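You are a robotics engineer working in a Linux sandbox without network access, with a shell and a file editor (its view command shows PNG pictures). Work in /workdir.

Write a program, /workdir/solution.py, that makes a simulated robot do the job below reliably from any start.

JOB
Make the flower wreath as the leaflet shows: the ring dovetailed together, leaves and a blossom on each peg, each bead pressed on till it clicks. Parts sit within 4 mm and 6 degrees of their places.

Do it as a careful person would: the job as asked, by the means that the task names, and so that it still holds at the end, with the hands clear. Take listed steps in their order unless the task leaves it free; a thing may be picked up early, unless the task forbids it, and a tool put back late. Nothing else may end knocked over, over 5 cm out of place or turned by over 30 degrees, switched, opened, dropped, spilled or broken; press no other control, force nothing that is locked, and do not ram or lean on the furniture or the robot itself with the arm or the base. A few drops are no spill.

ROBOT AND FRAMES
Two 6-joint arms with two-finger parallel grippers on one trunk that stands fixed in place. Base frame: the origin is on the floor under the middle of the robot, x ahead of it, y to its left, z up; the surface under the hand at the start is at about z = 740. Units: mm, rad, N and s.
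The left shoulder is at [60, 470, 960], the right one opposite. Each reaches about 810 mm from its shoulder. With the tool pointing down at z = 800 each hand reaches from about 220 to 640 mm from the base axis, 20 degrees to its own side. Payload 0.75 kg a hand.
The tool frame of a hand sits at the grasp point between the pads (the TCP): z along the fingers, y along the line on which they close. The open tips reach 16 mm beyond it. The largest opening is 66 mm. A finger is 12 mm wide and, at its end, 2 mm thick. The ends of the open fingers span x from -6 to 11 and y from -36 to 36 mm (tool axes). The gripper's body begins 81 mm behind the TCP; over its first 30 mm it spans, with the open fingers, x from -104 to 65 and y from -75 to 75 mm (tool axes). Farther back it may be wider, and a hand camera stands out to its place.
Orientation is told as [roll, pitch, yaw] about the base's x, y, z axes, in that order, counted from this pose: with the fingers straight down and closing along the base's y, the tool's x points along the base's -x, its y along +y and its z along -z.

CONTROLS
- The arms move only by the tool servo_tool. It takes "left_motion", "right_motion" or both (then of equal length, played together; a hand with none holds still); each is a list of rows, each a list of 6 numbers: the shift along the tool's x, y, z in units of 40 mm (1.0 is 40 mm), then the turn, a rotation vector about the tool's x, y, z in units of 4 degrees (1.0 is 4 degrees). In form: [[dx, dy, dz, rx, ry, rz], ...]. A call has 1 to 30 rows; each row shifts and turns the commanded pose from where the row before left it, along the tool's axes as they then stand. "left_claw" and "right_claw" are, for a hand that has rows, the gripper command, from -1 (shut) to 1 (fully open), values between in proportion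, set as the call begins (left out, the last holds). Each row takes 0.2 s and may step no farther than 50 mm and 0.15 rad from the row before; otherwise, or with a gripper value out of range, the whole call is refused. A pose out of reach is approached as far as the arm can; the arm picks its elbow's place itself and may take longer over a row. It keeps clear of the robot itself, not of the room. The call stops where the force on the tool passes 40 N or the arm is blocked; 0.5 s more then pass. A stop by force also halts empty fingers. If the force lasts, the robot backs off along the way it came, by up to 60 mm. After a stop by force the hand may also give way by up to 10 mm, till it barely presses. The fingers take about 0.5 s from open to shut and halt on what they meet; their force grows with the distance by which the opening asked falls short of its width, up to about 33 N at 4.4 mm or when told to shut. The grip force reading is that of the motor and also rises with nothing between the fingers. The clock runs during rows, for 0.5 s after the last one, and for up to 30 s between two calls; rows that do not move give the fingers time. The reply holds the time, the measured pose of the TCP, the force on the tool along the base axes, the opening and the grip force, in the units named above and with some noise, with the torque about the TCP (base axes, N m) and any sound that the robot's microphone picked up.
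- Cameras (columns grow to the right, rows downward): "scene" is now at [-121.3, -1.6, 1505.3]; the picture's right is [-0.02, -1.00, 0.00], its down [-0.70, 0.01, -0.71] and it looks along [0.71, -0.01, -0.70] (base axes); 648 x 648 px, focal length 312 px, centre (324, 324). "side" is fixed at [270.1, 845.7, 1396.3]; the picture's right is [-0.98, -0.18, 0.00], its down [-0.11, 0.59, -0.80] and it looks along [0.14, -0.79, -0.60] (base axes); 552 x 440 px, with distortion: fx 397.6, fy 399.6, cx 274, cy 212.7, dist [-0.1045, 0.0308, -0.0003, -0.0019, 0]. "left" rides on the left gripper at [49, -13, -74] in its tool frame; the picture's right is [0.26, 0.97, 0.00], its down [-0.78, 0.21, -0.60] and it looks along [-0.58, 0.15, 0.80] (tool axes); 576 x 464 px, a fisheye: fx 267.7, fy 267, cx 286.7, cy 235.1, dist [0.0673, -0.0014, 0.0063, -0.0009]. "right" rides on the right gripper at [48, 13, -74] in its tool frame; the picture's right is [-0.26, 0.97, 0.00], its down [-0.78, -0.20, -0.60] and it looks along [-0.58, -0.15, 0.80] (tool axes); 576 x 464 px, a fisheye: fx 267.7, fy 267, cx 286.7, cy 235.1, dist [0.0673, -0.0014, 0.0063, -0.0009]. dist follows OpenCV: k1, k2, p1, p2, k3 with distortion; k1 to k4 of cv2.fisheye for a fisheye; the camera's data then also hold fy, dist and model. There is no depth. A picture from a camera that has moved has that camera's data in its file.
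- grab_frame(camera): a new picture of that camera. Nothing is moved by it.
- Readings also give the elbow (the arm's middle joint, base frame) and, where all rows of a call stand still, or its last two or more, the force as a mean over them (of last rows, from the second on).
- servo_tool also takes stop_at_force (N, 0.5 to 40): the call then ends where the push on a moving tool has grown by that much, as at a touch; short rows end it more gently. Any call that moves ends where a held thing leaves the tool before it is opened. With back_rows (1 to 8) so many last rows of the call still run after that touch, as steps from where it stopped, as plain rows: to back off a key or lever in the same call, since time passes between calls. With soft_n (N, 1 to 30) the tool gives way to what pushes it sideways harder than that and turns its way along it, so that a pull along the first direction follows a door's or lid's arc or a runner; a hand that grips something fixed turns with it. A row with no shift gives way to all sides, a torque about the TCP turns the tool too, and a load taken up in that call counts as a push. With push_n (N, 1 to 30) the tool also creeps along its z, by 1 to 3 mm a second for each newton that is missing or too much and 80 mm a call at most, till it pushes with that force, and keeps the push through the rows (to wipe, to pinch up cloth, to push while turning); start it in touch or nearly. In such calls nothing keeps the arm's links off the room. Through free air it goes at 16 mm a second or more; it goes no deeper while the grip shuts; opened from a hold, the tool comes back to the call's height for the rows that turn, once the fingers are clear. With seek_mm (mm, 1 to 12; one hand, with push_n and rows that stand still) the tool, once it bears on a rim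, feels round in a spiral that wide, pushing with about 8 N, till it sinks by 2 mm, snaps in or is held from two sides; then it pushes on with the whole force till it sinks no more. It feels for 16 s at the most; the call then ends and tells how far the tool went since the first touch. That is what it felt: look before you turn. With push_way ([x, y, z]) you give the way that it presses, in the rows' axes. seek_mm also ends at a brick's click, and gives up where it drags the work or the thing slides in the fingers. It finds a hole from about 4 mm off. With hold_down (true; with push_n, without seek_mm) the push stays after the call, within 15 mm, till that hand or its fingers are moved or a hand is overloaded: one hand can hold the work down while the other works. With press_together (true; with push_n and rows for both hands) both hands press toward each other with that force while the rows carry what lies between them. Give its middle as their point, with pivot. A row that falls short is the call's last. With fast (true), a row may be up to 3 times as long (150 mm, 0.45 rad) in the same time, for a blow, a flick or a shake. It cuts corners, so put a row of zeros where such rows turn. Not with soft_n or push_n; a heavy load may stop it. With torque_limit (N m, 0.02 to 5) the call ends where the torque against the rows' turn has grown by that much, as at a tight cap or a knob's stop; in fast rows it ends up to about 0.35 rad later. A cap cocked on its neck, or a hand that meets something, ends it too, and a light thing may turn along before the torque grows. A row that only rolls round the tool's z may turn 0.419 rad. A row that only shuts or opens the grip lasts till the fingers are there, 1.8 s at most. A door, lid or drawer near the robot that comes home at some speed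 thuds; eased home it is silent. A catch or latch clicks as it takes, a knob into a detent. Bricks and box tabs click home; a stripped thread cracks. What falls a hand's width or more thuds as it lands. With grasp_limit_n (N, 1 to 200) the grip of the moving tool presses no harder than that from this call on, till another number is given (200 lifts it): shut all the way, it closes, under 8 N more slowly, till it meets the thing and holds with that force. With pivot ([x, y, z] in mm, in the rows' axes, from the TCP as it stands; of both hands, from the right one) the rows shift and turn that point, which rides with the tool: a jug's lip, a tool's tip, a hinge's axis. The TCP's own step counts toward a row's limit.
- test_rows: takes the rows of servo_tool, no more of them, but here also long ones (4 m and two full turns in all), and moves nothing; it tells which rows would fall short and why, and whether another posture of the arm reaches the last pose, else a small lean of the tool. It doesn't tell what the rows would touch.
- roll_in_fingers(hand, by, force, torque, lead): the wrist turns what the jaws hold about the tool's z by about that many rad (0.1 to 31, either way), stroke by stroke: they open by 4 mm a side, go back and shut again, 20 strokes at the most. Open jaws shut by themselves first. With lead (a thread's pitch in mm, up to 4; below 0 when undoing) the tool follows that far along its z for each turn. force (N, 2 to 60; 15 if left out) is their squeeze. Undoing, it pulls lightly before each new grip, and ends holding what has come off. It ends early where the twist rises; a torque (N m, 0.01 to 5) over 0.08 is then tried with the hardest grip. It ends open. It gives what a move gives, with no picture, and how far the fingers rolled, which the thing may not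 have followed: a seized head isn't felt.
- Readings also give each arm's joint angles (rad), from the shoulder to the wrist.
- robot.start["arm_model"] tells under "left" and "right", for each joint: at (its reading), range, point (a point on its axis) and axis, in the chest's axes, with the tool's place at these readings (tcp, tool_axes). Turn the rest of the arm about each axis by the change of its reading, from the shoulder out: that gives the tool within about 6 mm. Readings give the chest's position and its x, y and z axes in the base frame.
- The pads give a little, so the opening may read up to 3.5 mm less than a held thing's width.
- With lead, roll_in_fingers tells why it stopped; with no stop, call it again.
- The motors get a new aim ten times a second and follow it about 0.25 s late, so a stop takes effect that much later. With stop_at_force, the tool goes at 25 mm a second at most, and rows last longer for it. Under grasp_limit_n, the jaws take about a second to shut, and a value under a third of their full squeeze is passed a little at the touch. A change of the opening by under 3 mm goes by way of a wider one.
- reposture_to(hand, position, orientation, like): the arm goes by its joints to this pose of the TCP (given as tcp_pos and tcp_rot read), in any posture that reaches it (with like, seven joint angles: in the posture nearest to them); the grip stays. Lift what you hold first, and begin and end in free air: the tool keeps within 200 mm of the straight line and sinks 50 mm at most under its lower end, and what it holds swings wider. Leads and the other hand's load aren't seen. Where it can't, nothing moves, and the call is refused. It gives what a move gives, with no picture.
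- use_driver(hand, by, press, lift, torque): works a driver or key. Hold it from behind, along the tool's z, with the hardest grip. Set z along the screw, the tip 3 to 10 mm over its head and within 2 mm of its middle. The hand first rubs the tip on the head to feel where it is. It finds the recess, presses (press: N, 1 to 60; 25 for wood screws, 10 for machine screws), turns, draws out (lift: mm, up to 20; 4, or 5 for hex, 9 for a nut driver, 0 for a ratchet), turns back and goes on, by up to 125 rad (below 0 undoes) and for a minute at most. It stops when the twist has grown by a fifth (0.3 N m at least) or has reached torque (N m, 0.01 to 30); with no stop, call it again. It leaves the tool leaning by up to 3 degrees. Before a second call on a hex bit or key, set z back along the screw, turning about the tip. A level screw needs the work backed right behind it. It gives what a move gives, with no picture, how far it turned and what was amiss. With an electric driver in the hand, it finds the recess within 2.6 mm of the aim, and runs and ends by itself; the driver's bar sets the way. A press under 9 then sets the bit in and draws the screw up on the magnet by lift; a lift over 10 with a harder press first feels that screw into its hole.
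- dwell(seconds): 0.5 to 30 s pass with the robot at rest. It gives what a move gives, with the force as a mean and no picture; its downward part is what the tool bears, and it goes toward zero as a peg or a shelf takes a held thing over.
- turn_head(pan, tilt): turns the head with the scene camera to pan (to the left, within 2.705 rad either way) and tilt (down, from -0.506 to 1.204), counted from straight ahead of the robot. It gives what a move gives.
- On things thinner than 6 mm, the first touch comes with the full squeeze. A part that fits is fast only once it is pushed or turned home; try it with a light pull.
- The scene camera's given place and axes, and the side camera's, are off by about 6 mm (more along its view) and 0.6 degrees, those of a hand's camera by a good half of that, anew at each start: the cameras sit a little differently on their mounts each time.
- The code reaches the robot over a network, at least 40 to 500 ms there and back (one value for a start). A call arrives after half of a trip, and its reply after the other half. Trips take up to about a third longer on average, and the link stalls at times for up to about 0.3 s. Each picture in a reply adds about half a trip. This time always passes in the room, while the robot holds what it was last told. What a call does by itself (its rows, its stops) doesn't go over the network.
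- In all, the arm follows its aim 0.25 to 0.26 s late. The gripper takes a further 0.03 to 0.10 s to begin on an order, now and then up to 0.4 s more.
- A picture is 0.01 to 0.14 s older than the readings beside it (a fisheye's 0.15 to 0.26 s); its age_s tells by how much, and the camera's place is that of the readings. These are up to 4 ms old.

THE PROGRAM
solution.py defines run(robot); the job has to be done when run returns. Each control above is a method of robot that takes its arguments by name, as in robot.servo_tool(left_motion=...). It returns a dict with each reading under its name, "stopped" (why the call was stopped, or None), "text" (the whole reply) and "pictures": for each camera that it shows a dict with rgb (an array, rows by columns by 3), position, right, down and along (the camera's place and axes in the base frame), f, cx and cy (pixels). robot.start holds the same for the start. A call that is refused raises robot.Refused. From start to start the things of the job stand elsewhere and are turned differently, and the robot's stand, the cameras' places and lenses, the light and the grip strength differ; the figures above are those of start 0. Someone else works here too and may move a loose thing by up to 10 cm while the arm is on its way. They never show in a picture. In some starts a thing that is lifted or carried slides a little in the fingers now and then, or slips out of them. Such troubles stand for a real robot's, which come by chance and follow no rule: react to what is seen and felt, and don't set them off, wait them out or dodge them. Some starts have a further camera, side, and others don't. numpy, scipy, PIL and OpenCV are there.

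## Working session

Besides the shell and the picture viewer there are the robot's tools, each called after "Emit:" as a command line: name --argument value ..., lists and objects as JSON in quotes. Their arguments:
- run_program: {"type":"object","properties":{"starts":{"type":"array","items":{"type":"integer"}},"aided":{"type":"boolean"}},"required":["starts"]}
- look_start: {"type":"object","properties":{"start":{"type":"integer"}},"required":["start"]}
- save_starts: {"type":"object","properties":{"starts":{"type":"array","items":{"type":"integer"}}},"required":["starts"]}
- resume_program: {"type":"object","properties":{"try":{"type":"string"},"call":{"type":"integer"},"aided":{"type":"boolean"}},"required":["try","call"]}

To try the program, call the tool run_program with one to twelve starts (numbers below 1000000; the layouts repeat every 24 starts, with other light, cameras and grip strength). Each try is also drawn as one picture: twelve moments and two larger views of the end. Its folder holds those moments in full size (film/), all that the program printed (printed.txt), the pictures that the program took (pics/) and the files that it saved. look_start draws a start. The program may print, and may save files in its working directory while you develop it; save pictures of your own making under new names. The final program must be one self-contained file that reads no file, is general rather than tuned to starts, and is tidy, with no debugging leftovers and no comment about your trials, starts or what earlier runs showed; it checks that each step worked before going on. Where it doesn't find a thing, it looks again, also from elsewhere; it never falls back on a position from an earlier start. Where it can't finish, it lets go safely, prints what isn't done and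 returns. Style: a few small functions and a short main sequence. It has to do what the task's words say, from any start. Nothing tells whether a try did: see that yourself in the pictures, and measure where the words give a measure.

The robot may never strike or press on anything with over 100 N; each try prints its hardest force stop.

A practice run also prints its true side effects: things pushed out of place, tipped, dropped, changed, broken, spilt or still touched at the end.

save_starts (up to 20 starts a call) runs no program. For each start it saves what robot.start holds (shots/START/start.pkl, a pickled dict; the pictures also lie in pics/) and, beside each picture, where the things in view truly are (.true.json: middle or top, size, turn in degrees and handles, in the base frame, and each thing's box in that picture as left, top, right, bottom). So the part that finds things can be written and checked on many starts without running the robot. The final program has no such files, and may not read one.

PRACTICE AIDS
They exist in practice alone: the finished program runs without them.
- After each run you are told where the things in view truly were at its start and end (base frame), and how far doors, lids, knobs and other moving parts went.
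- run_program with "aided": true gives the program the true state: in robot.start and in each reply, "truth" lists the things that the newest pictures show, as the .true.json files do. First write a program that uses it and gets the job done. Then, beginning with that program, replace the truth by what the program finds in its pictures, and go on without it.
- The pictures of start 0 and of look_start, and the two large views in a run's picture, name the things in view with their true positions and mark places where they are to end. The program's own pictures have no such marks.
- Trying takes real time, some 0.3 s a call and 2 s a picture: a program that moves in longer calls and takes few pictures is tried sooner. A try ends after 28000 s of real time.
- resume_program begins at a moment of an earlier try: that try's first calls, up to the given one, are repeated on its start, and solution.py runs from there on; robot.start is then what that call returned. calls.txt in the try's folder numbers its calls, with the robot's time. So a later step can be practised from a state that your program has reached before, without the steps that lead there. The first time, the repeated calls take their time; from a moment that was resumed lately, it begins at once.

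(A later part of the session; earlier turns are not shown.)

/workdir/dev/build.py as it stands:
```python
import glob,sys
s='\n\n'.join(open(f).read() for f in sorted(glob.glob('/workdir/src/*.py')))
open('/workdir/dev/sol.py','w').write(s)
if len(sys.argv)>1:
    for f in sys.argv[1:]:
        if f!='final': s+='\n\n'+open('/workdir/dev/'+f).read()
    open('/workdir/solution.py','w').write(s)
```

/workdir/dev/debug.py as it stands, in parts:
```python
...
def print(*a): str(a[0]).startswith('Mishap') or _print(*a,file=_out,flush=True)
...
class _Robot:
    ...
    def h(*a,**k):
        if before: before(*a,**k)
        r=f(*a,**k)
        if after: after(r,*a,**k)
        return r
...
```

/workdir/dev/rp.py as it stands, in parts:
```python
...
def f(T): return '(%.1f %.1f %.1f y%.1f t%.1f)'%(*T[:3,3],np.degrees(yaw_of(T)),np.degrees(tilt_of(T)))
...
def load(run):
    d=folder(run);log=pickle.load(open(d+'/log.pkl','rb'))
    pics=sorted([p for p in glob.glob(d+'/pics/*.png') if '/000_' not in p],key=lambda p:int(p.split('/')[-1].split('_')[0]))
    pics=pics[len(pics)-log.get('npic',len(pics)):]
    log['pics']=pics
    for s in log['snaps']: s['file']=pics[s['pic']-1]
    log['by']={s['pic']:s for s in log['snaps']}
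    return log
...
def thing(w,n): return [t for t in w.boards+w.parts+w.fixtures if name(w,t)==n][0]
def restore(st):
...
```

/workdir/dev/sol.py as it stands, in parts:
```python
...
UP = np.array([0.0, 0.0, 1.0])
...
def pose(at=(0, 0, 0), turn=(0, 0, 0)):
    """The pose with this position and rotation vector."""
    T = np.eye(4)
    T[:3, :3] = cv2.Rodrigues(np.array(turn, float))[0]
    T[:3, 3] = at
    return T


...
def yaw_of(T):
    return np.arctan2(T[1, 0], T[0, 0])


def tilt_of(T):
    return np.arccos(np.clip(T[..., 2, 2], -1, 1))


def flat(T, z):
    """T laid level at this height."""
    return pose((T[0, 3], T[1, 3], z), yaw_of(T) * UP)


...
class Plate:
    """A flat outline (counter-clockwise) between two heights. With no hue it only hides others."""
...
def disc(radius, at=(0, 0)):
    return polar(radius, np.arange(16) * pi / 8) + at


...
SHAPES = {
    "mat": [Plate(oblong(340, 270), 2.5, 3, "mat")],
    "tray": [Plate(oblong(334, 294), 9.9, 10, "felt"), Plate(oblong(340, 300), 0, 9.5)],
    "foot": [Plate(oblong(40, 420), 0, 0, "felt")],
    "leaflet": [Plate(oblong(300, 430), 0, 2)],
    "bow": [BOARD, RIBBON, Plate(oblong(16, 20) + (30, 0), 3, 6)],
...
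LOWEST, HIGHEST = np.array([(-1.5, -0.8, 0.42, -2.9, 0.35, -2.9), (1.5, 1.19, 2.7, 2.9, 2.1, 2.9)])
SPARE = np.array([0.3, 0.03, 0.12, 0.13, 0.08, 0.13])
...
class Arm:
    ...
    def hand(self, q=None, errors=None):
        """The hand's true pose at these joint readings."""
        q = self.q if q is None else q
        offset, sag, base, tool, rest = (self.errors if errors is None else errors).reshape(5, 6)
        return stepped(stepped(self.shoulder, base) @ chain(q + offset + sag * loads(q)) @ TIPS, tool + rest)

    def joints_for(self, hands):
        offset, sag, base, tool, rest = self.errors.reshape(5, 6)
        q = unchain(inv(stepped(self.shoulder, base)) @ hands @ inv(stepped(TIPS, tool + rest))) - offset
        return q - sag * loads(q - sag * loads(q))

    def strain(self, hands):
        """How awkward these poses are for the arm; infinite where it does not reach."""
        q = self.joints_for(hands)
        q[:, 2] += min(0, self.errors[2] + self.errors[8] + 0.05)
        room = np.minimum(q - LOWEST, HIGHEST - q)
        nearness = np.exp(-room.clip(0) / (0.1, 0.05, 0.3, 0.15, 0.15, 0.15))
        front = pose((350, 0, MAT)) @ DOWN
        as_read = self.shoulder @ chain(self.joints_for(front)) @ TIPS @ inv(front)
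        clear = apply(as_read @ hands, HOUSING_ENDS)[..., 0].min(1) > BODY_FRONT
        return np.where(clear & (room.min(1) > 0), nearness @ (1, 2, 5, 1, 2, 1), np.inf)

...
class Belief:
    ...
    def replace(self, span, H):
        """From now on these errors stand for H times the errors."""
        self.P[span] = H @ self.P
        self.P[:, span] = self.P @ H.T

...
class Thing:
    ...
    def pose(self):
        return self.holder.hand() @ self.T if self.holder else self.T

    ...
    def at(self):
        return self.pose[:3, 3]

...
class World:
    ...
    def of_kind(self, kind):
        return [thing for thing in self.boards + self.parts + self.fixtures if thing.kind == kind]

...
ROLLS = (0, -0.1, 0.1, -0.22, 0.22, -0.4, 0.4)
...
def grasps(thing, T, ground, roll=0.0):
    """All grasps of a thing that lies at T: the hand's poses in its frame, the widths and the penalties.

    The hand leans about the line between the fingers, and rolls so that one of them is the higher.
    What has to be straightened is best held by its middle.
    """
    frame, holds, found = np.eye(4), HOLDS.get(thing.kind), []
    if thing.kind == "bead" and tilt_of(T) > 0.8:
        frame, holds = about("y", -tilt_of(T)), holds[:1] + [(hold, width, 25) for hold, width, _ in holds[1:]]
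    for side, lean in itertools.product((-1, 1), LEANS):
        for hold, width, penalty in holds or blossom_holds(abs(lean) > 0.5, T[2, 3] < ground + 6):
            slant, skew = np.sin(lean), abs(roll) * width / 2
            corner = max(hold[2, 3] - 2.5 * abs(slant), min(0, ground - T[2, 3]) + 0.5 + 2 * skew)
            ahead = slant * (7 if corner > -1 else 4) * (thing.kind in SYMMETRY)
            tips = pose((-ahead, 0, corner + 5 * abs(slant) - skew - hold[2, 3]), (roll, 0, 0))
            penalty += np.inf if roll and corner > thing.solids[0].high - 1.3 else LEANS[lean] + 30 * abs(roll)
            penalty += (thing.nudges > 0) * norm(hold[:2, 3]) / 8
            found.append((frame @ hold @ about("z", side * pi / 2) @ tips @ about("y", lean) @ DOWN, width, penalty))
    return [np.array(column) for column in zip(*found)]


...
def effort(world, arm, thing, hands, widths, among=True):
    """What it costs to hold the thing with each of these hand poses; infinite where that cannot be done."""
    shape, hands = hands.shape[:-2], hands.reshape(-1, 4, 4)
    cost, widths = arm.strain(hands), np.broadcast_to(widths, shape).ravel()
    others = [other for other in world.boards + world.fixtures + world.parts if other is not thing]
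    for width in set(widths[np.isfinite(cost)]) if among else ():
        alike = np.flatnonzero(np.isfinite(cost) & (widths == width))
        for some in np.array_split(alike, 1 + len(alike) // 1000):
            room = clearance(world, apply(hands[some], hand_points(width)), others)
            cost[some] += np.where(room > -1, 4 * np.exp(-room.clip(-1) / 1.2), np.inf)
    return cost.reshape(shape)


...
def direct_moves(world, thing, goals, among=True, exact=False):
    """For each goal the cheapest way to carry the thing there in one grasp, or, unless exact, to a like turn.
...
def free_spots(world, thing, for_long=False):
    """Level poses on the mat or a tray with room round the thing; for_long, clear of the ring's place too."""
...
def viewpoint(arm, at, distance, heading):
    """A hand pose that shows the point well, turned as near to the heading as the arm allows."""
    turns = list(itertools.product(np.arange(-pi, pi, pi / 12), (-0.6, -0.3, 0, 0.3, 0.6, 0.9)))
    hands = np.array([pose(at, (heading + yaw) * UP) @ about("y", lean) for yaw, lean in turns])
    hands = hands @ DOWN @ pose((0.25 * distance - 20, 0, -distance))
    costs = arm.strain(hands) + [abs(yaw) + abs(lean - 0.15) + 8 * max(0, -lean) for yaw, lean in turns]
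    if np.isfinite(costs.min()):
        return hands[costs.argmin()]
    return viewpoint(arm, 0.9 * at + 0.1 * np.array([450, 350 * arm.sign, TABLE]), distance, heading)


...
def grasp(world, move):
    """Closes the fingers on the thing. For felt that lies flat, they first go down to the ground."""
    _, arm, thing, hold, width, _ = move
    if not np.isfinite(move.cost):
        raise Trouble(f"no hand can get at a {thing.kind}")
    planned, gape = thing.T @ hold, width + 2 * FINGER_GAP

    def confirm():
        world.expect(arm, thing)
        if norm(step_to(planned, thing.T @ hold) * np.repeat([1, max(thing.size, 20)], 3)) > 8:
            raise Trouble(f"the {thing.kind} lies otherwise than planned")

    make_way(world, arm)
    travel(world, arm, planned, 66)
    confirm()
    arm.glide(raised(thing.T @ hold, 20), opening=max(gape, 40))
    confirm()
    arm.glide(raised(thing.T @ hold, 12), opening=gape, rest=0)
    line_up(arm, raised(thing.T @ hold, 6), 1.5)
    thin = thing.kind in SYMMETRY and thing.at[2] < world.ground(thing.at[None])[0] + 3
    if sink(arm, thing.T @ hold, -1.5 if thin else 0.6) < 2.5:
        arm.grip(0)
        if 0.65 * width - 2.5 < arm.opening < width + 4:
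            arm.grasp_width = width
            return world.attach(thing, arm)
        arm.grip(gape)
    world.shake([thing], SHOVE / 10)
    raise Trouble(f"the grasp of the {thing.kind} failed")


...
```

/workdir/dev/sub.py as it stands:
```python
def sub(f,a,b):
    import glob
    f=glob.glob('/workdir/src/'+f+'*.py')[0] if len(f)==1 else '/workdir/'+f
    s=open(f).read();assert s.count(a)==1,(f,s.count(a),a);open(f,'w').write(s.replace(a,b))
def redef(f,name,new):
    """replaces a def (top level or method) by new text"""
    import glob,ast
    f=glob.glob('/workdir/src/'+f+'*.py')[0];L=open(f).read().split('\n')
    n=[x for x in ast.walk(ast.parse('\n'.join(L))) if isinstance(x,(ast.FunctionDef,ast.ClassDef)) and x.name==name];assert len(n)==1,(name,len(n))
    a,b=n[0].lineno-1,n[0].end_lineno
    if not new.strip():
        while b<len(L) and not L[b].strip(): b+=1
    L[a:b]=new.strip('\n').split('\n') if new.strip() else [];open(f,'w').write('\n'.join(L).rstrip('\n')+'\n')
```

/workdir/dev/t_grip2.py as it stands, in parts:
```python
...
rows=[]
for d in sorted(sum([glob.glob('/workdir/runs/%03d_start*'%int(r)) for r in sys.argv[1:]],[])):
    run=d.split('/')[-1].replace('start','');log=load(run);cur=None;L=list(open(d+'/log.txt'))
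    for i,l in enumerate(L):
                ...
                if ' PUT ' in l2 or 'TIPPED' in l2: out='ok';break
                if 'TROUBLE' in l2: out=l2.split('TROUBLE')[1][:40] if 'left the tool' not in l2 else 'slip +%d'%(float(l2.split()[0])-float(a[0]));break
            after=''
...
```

View /workdir/tmp/m.png

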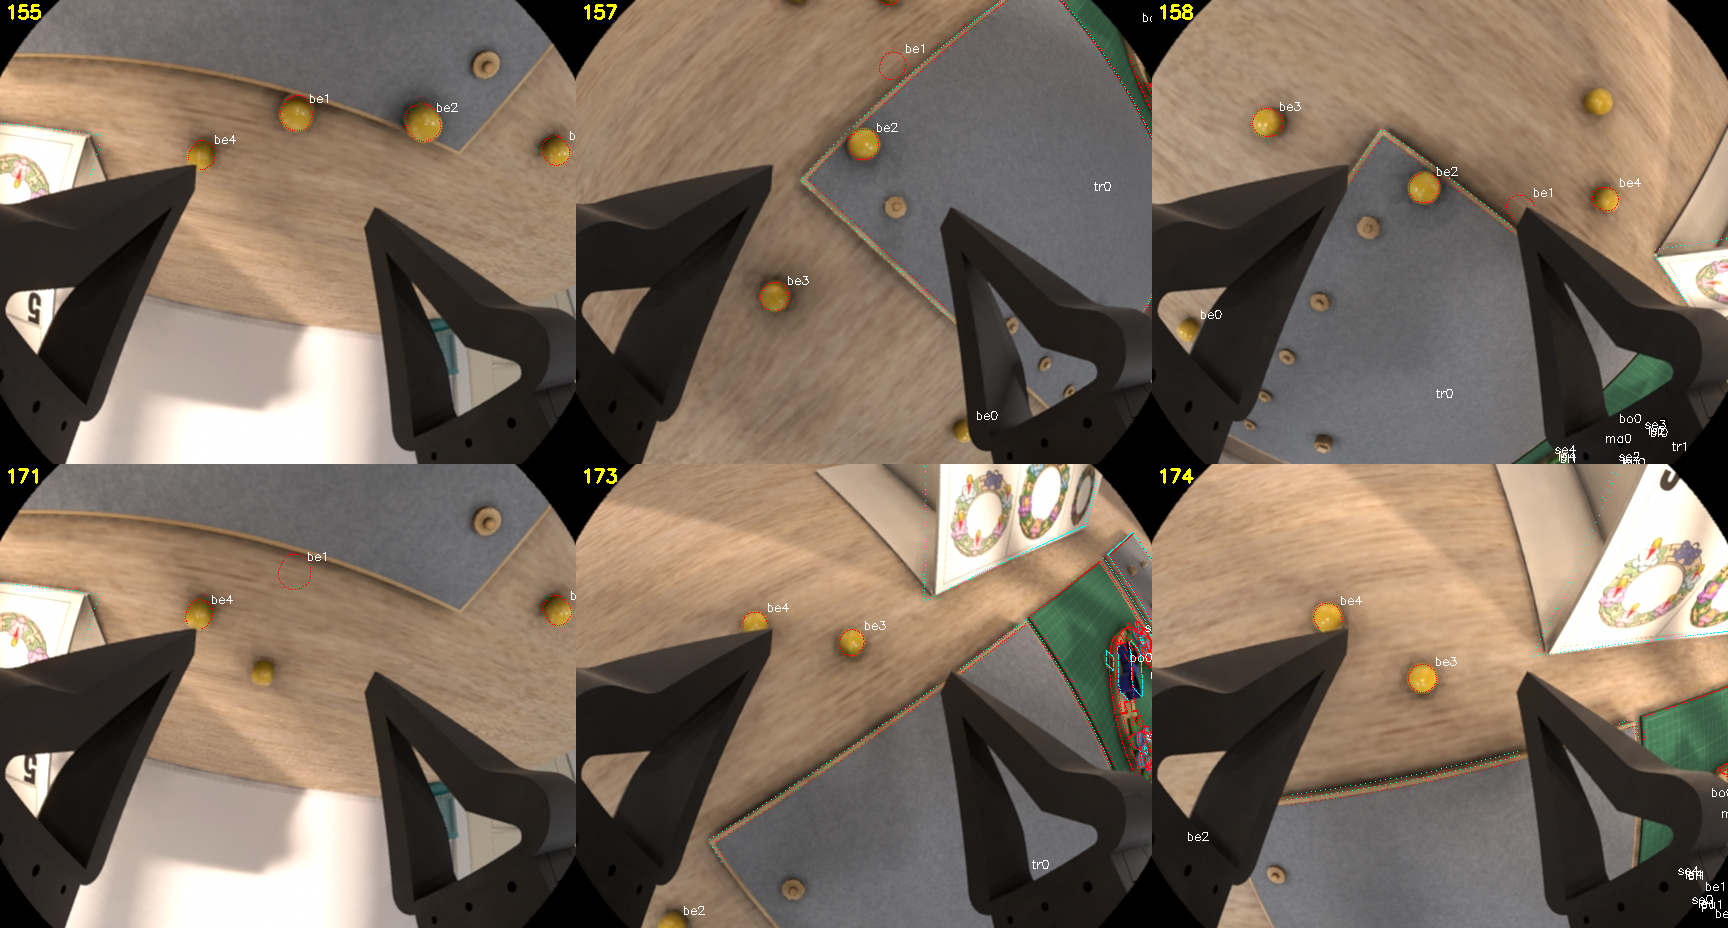

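```bash
cd /workdir && cat > dev/t_why.py <<'E'
from rp import *
for run,nm in (('24_16','be4'),('24_23','pu1')):
    log=load(run);w=restore(log['snaps'][-1]['post']);w.mark_stands=None;t=thing(w,nm)
    for tray in w.of_kind('tray'):
        if tray.at[1]>w.boards[0].at[1]: tray.solids=SHAPES['tray']+[Plate(disc(7,(x,124)),10,24) for x in range(-120,121,60)]
    print(run,f(t.T),[f(b.T) for b in w.boards])
    arm=w.arms[t.at[1]<0];print(np.degrees(arm.errors[:12]))
    for roll in ROLLS:
        hands,widths,pen=grasps(t,t.T,740,roll);H=t.T@hands
        q=arm.joints_for(H);q[:,2]+=min(0,arm.errors[2]+arm.errors[8]+.05);room=np.minimum(q-LOWEST,HIGHEST-q)
        st=arm.strain(H);ef=effort(w,arm,t,H,widths)
        print(roll,'joints ok',(room.min(1)>0).sum(),'strain ok',np.isfinite(st).sum(),'effort ok',np.isfinite(ef+pen).sum())
        if roll==0:
            for i in np.argsort(-room.min(1))[:8]: print('   lean %.0f yaw %.0f'%(np.degrees(np.arcsin(H[i][2,0])),np.degrees(yaw_of(H[i]))),q[i],st[i],ef[i])
    sp=free_spots(w,t);m=direct_moves(w,t,sp);print(len(sp),min(x.cost for x in m))
E
python3 dev/t_why.py; python3 - <<'E'
import pickle
s=pickle.load(open('/workdir/shots/0/start.pkl','rb'))
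for j in s['arm_model']['left']['joints'] if 'joints' in s['arm_model']['left'] else [s['arm_model']['left']]: print(j)
E
```

```text
24_16 (788.7 371.4 747.0 y0.0 t0.0) ['(513.3 18.4 739.7 y-0.7 t0.1)', '(516.8 318.8 739.8 y-0.7 t0.1)', '(512.6 -303.9 739.8 y0.1 t0.1)']
{'at': [0.90111, 0.26843, 0.0, 1.33954, 0.00052, 1.54741, 0.89884], 'range': [[-3.05433, 3.05433], [-1.81514, 1.22173], [0.0, 0.0], [0.03491, 3.10669], [-3.05433, 3.05433], [-1.8326, 2.19911], [-3.05433, 3.05433]], 'point': [[60.0, 470.0, -48.0], [60.0, 470.0, 0.0], [60.0, 470.0, 0.0], [145.0, 362.6, 273.5], [269.1, 205.9, 266.0], [331.2, 127.6, 262.3], [330.2, 128.7, 157.5]], 'axis': [[0.0, 0.0, -1.0], [0.784, 0.6208, 0.0], [0.0, 0.0, 0.0], [0.784, 0.6208, 0.0], [-0.6204, 0.7834, 0.0373], [0.784, 0.6208, -0.0005], [0.009, -0.0105, 0.9999]], 'slides': [False, False, False, False, False, False, False], 'tcp': [329.4, 129.7, 62.5], 'tool_axes': [[-1.0, 0.0013, 0.0082], [0.0013, 0.9999, 0.0105], [-0.0082, 0.0105, -0.9999]]}Traceback (most recent call last):
  File "/workdir/dev/t_why.py", line 7, in <module>
    arm=w.arms[t.at[1]<0];print(np.degrees(arm.errors[:12]))
        ~~~~~~^^^^^^^^^^^
TypeError: list indices must be integers or slices, not numpy.bool
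```

```bash
cd /workdir && sed -i 's/w.arms\[t.at\[1\]<0\]/w.arms[int(t.at[1]<0)]/' dev/t_why.py && python3 dev/t_why.py
```

```text
24_16 (788.7 371.4 747.0 y0.0 t0.0) ['(513.3 18.4 739.7 y-0.7 t0.1)', '(516.8 318.8 739.8 y-0.7 t0.1)', '(512.6 -303.9 739.8 y0.1 t0.1)']
[ 0.8  -0.18 -0.58 -1.93  0.68 -1.13  0.    0.26 -0.18  0.22 -0.18  0.  ]
0 joints ok 0 strain ok 0 effort ok 0
   lean -46 yaw 180 [-0.18  1.24  0.67  0.31  0.45 -0.35] inf inf
   lean 43 yaw -0 [-0.18  1.26  0.61  0.26  0.53  2.85] inf inf
   lean -46 yaw 157 [-0.08  1.28  0.59 -0.43  0.53  0.65] inf inf
   lean 43 yaw -23 [-0.08  1.3   0.53 -0.34  0.62 -2.58] inf inf
   lean -42 yaw 180 [-0.18  1.31  0.49  0.22  0.62 -0.26] inf inf
   lean -42 yaw 157 [-0.09  1.38  0.36 -0.29  0.72  0.5 ] inf inf
   lean 0 yaw -0 [-0.15  1.37  0.21  0.03  1.56  3.03] inf inf
   lean 0 yaw -23 [-0.15  1.37  0.21  0.03  1.56 -2.86] inf inf
-0.1 joints ok 0 strain ok 0 effort ok 0
0.1 joints ok 0 strain ok 0 effort ok 0
-0.22 joints ok 0 strain ok 0 effort ok 0
0.22 joints ok 0 strain ok 0 effort ok 0
-0.4 joints ok 0 strain ok 0 effort ok 0
0.4 joints ok 0 strain ok 0 effort ok 0
343 inf
24_23 (286.8 -516.8 739.1 y54.3 t0.1) ['(485.5 -94.7 739.7 y0.2 t0.1)', '(484.3 205.2 739.9 y0.2 t0.1)', '(479.2 -404.8 739.8 y2.9 t0.1)']
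[ 0.88 -0.25  0.23 -2.01 -0.25 -2.02 -0.    0.35 -0.46  0.07 -0.16 -0.  ]
0 joints ok 184 strain ok 133 effort ok 3
   lean 37 yaw -162 [-0.02  0.57  2.07 -0.17  1.13 -0.13] 0.6298872037142017 inf
   lean 37 yaw -180 [-0.14  0.58  2.07 -0.05  1.14 -0.03] 0.6139514298989559 inf
   lean 37 yaw 144 [-0.35  0.57  2.09  0.23  1.12  0.18] 0.6700316811762653 inf
   lean 37 yaw 162 [-0.24  0.57  2.1   0.09  1.13  0.08] 0.6769187744172379 inf
   lean 37 yaw 162 [-0.25  0.59  2.04  0.09  1.16  0.08] 0.5640730878477991 inf
   lean 43 yaw 126 [-0.48  0.6   2.11  0.38  1.15  0.25] 0.7068502457475068 inf
   lean 43 yaw -144 [ 0.11  0.6   2.11 -0.33  1.15 -0.19] 0.7012816575389302 inf
   lean 37 yaw -162 [-0.03  0.55  2.12 -0.19  1.09 -0.13] 0.7477465689401853 inf
-0.1 joints ok 180 strain ok 131 effort ok 0
0.1 joints ok 183 strain ok 125 effort ok 0
-0.22 joints ok 193 strain ok 133 effort ok 0
0.22 joints ok 193 strain ok 134 effort ok 0
-0.4 joints ok 234 strain ok 139 effort ok 0
0.4 joints ok 236 strain ok 141 effort ok 0
675 10.502995446998554
```

```bash
cd /workdir && cat > dev/t_bgrip.py <<'E'
from rp import *
rows=[]
for d in sorted(sum([glob.glob('/workdir/runs/%03d_start*'%int(r)) for r in sys.argv[1:]],[])):
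    run=d.split('/')[-1].replace('start','');log=load(run);cur=None;L=list(open(d+'/log.txt'))
    for i,l in enumerate(L):
        a=l.split()
        if len(a)<3: continue
        if a[1]=='PICK': cur=a[4] if a[4][:2]=='be' else None
        elif a[1].startswith('look#'): pic=int(a[1][5:])
        elif a[1]=='sink': ts=float(a[0]);res=float(a[6])
        elif cur and (a[1:3]==['grip','0.0']):
            w=restore(log['by'][pic]['post']);t=thing(w,cur)
            m=[m for m in log['moves'] if m['t']<ts+.3 and 'sink' in m['by']][-1];arm=w.arms[m['side']=='right']
            H=arm.hand(m['q']);F=flat(H,0)[:3,:3] if 0 else pose(turn=yaw_of(H)*UP)[:3,:3]
            before=F.T@(H[:3,3]-t.at);after=[np.nan]*3
            for p in (pic+1,pic+2):
                if p in log['by']:
                    w2=restore(log['by'][p]['post']);h=w2.arms[m['side']=='right'].held
                    if h and h.kind=='bead': after=F.T@(H[:3,3]-(H@h.T)[:3,3])
            out=''
            for l2 in L[i+1:]:
                if ' PUT ' in l2: out='ok';break
                if 'TROUBLE' in l2: out=l2.split('TROUBLE')[1][:30] if 'left the tool' not in l2 else 'slip';break
            rows.append((run,int(a[0]),out,float(a[4]),np.degrees(np.arcsin(H[2,0])),np.degrees(tilt_of(t.T)),res,*before,*after));cur=None
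A=np.array([r[3:] for r in rows]);up=A[:,2]<10
print(len(A),up.sum(),'grip lean tilt res | before xyz | after xyz');print(np.nanpercentile(A[up],[0,5,25,50,75,95,100],axis=0))
print('shift',np.nanpercentile((A[:,7:]-A[:,4:7])[up],[0,5,25,50,75,95,100],axis=0).T)
for r in rows:
    if r[2]!='ok' or r[-1]>0.5 and r[5]<10: print(*r[:3],np.round(r[3:],1))
E
python3 dev/t_bgrip.py 21 24
```

```text
100 91 grip lean tilt res | before xyz | after xyz
[[  0.1  -41.87   0.    -3.9   -1.8   -1.26  -5.48  -4.19  -0.73  -5.39]
 [ 15.2   10.86   0.    -2.    -1.33  -0.82  -3.56  -1.24  -0.31  -4.18]
 [ 15.4   11.07   0.    -1.2   -0.68  -0.35  -2.85  -0.7    0.06  -3.35]
 [ 15.6   21.01   0.    -0.5   -0.19   0.06  -2.    -0.14   0.18  -2.56]
 [ 15.85  30.1    0.     0.1    0.15   0.31  -1.35   0.34   0.33  -1.65]
 [ 16.15  37.02   0.     0.5    0.71   0.73  -0.73   1.04   0.48  -0.72]
 [ 16.3   37.21   0.     0.8    1.41   2.02  -0.43   1.36   0.68   0.04]]
shift [[-4.53 -0.53 -0.12  0.08  0.32  0.85  0.99]
 [-2.06 -0.86 -0.18  0.2   0.59  0.98  1.66]
 [-2.05 -1.23 -0.55 -0.31 -0.16  0.24  1.63]]
021_19 1293  the bead does not go in ['bui [15.3 30.2  0.  -1.4  0.3 -1.1 -2.6 -4.2 -0.1 -2.8]
024_16 1202  the grasp of the bead failed  [  0.1 -21.7   0.    0.6   0.4   0.3  -1.    nan   nan   nan]
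```

```bash
cd /workdir && cat > dev/e1.py <<'E'
from sub import *
sub('f',"min(0, ground - T[2, 3]) + 0.5","min(2, ground - T[2, 3]) + 0.5")
sub('f',"np.where(room > -1, 4 * np.exp(-room.clip(-1) / 1.2), np.inf)","np.where(room > -5, 4 * np.exp(-room.clip(-5) / 1.2) + 30 * (room < -1), np.inf)")
sub('d','''        return np.where(clear & (room.min(1) > 0), nearness @ (1, 2, 5, 1, 2, 1), np.inf)''','''        costs = nearness @ (1, 2, 5, 1, 2, 1) + 30 * (room.min(1) < 0)
        return np.where(clear & (room > -0.7 * SPARE).all(1), costs, np.inf)''')
sub('g',"-1.5 if thin else 0.6)","-1.5 if thin else -0.2 if thing.kind == \"bead\" else 0.6)")
sub('g',"    if np.isfinite(costs.min()):\n        return hands[costs.argmin()]","    if costs.min() < 30:\n        return hands[costs.argmin()]")
E
python3 dev/e1.py && python3 dev/build.py debug.py && python3 dev/t_why.py | grep -v "^   lean"; time python3 dev/fake.py 0 | tail -5; cat dev/fake.py | head -60
```

```text
24_16 (788.7 371.4 747.0 y0.0 t0.0) ['(513.3 18.4 739.7 y-0.7 t0.1)', '(516.8 318.8 739.8 y-0.7 t0.1)', '(512.6 -303.9 739.8 y0.1 t0.1)']
[ 0.8  -0.18 -0.58 -1.93  0.68 -1.13  0.    0.26 -0.18  0.22 -0.18  0.  ]
0 joints ok 0 strain ok 0 effort ok 0
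-0.1 joints ok 0 strain ok 0 effort ok 0
0.1 joints ok 0 strain ok 0 effort ok 0
-0.22 joints ok 0 strain ok 0 effort ok 0
0.22 joints ok 0 strain ok 0 effort ok 0
-0.4 joints ok 0 strain ok 1 effort ok 0
0.4 joints ok 0 strain ok 0 effort ok 0
343 inf
24_23 (286.8 -516.8 739.1 y54.3 t0.1) ['(485.5 -94.7 739.7 y0.2 t0.1)', '(484.3 205.2 739.9 y0.2 t0.1)', '(479.2 -404.8 739.8 y2.9 t0.1)']
[ 0.88 -0.25  0.23 -2.01 -0.25 -2.02 -0.    0.35 -0.46  0.07 -0.16 -0.  ]
0 joints ok 187 strain ok 151 effort ok 61
-0.1 joints ok 181 strain ok 148 effort ok 0
0.1 joints ok 183 strain ok 136 effort ok 0
-0.22 joints ok 193 strain ok 142 effort ok 0
0.22 joints ok 193 strain ok 139 effort ok 0
-0.4 joints ok 234 strain ok 144 effort ok 0
0.4 joints ok 236 strain ok 141 effort ok 0
675 2.7943758418801545
# dry run with a perfect arm and no pictures: finds coding errors and plan failures
import sys,pickle,numpy as np
G={};exec(compile(open('/workdir/solution.py').read(),'/workdir/solution.py','exec'),G)
from kin import *
o=pickle.load(open(f'/workdir/runs/008_start{sys.argv[1]}/log.pkl','rb'))
class R:
    class Refused(Exception): pass
    def __init__(s): s.start=o[0];s.T={h:readT(o[0],h) for h in SH};s.w={h:66 for h in SH};s.t=0
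    def reply(s):
        d=dict(stopped=None,text='clock'+'\nheard: snap'*(G['_G'].get('press') is not None),clock=s.t)
        for h in SH:
            q=ik(h,s.T[h]);lo,hi=G['friction'](q);s.q=getattr(s,'q',{});s.q[h]=np.clip(s.q.get(h,q),q-hi,q-lo);T=fk(h,s.q[h])
            d[h+'_tcp_pos']=T[:3,3];d[h+'_tcp_rot']=Rot.from_matrix(T[:3,:3]@R0).as_euler('xyz');d[h+'_gripper_width']=s.w[h];d[h+'_ft_force']=[0,0,0]
        return d
    def turn_head(s,**k): return s.reply()
    def dwell(s,**k): return s.reply()
    def reposture_to(s,hand,position,orientation,like): s.T[hand]=T_(Rof(orientation),position);s.t+=1;return s.reply()
    def servo_tool(s,**k):
        for h in SH:
            for r in k.get(h+'_motion',[]):
                r=np.array(r);assert np.linalg.norm(r[:3])*40<50 and np.radians(np.linalg.norm(r[3:])*4)<.15,r
                s.T[h]=s.T[h]@T_(Rot.from_rotvec(np.radians(4*r[3:])).as_matrix(),40*r[:3]);s.t+=.2
            if h+'_claw' in k: s.w[h]=33*(1+k[h+'_claw']) or W[0]-2
        s.t+=.7;return s.reply()
    def grab_frame(s,camera):
        if camera=='scene': return o[8]
        p=dict(o[0]['pictures'][camera]);C=readT(s.reply(),camera)@np.linalg.inv(readT(o[0],camera))@G['camera_pose'](p)
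        p.update(position=C[:3,3],right=C[:3,0],down=C[:3,1],along=C[:3,2]);return dict(pictures={camera:p},text='')
W=[0]
G['World'].study=lambda w,c,v,wanted=():set(w.parts)
def _anchor(w,arm):
    if not w.parts:
        v=w.head.view();w.hide_leaflet(v)
        for kind,n in G['SETS'].items():
            for sc,T in G['search'](v,kind,*G['PARTS_AREA'],G['RESTING'][kind],n):
                t=w.enter(kind,T,w.head)
                if t.kind not in G['SYMMETRY']: t.T[2,3]=w.ground(t.at[None])[0]-t.solids[0].low
    return True
G['World'].anchor=_anchor
G['_wrap'](None,'grasp',None,lambda w,m:W.__setitem__(0,m.width))
import os;os.chdir('/workdir/tmp');G['run'](R())
real	0m31.743s
user	0m33.105s
sys	0m0.793s
```

```bash
cd /workdir && tail -5 tmp/log.txt; grep -c PICK tmp/log.txt; grep "PICK" tmp/log.txt | grep "bl\|pu\|pi" | cut -c1-170 | head -8
```

```text
tail: cannot open 'tmp/log.txt' for reading: No such file or directory
grep: tmp/log.txt: No such file or directory
grep: tmp/log.txt: No such file or directory
```

```bash
cd /workdir && ls log.txt; tail -5 log.txt | cut -c1-200; grep -c PICK log.txt; grep "PICK" log.txt | grep " bl\| pu\| pi" | cut -c1-170 | head -8; grep -c TROUBLE log.txt
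```

```text
log.txt
1112 PRESSED True (489.3 -172.3 764.6 y-150.0 t0.7)
1115  grip 26.0 -> 26.0
1118 PUT be1 (489.3 -172.3 764.6 y-150.0 t0.7) 5[2.9 0.6 -5.4|0.1 -0.7 -0.0]
1161 FINAL bl5 0.0 2.7 0;
1161 END calls 749 pics 168 cpu 34
27
 640 PICK call 404 bl0 right cost 2.0 w50 (397.3 -428.8 760.0 y45.0 t0.0) lean 30 at [-3.4 10.6  3. ] to (491.3 -5.5 757.0 y-84.0 t0.0)
 678 PICK call 429 pu0 right cost 1.3 w50 (608.7 -428.8 760.0 y45.0 t0.0) lean 21 at [ 2.5 -1.4 -0.4] to (396.3 -5.5 757.0 y120.0 t0.0)
 707 PICK call 454 pu0 left cost 2.5 w50 (396.4 -5.5 760.3 y120.0 t0.0) lean 30 at [ 3.3 -2.4  3. ] to (396.3 -5.5 757.0 y120.0 t0.0)
 738 PICK call 473 pi0 right cost 0.5 w50 (502.2 -428.8 760.0 y0.0 t0.0) lean 11 at [-2.5  0.9 -0.8] to (348.7 -87.9 757.0 y36.0 t0.0)
 776 PICK call 501 pi0 right cost 2.0 w50 (348.7 -87.9 760.0 y35.9 t0.0) lean 30 at [-3.4 10.6  3. ] to (348.7 -87.9 757.0 y36.0 t0.0)
 798 PICK call 517 pu1 right cost 0.5 w50 (452.9 -509.8 760.0 y22.5 t0.0) lean 11 at [-2.5 -0.9 -0.8] to (396.1 -170.3 757.0 y24.0 t0.0)
 828 PICK call 542 pu1 right cost 1.9 w50 (396.2 -170.5 760.0 y24.0 t0.0) lean 30 at [-1.3  3.9  3. ] to (396.1 -170.3 757.0 y24.0 t0.0)
 850 PICK call 557 bl1 right cost 0.8 w50 (551.9 -509.8 760.0 y22.5 t0.0) lean -0 at [-2.   1.5 -1.3] to (491.4 -170.3 757.0 y156.0 t0.0)
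0
```

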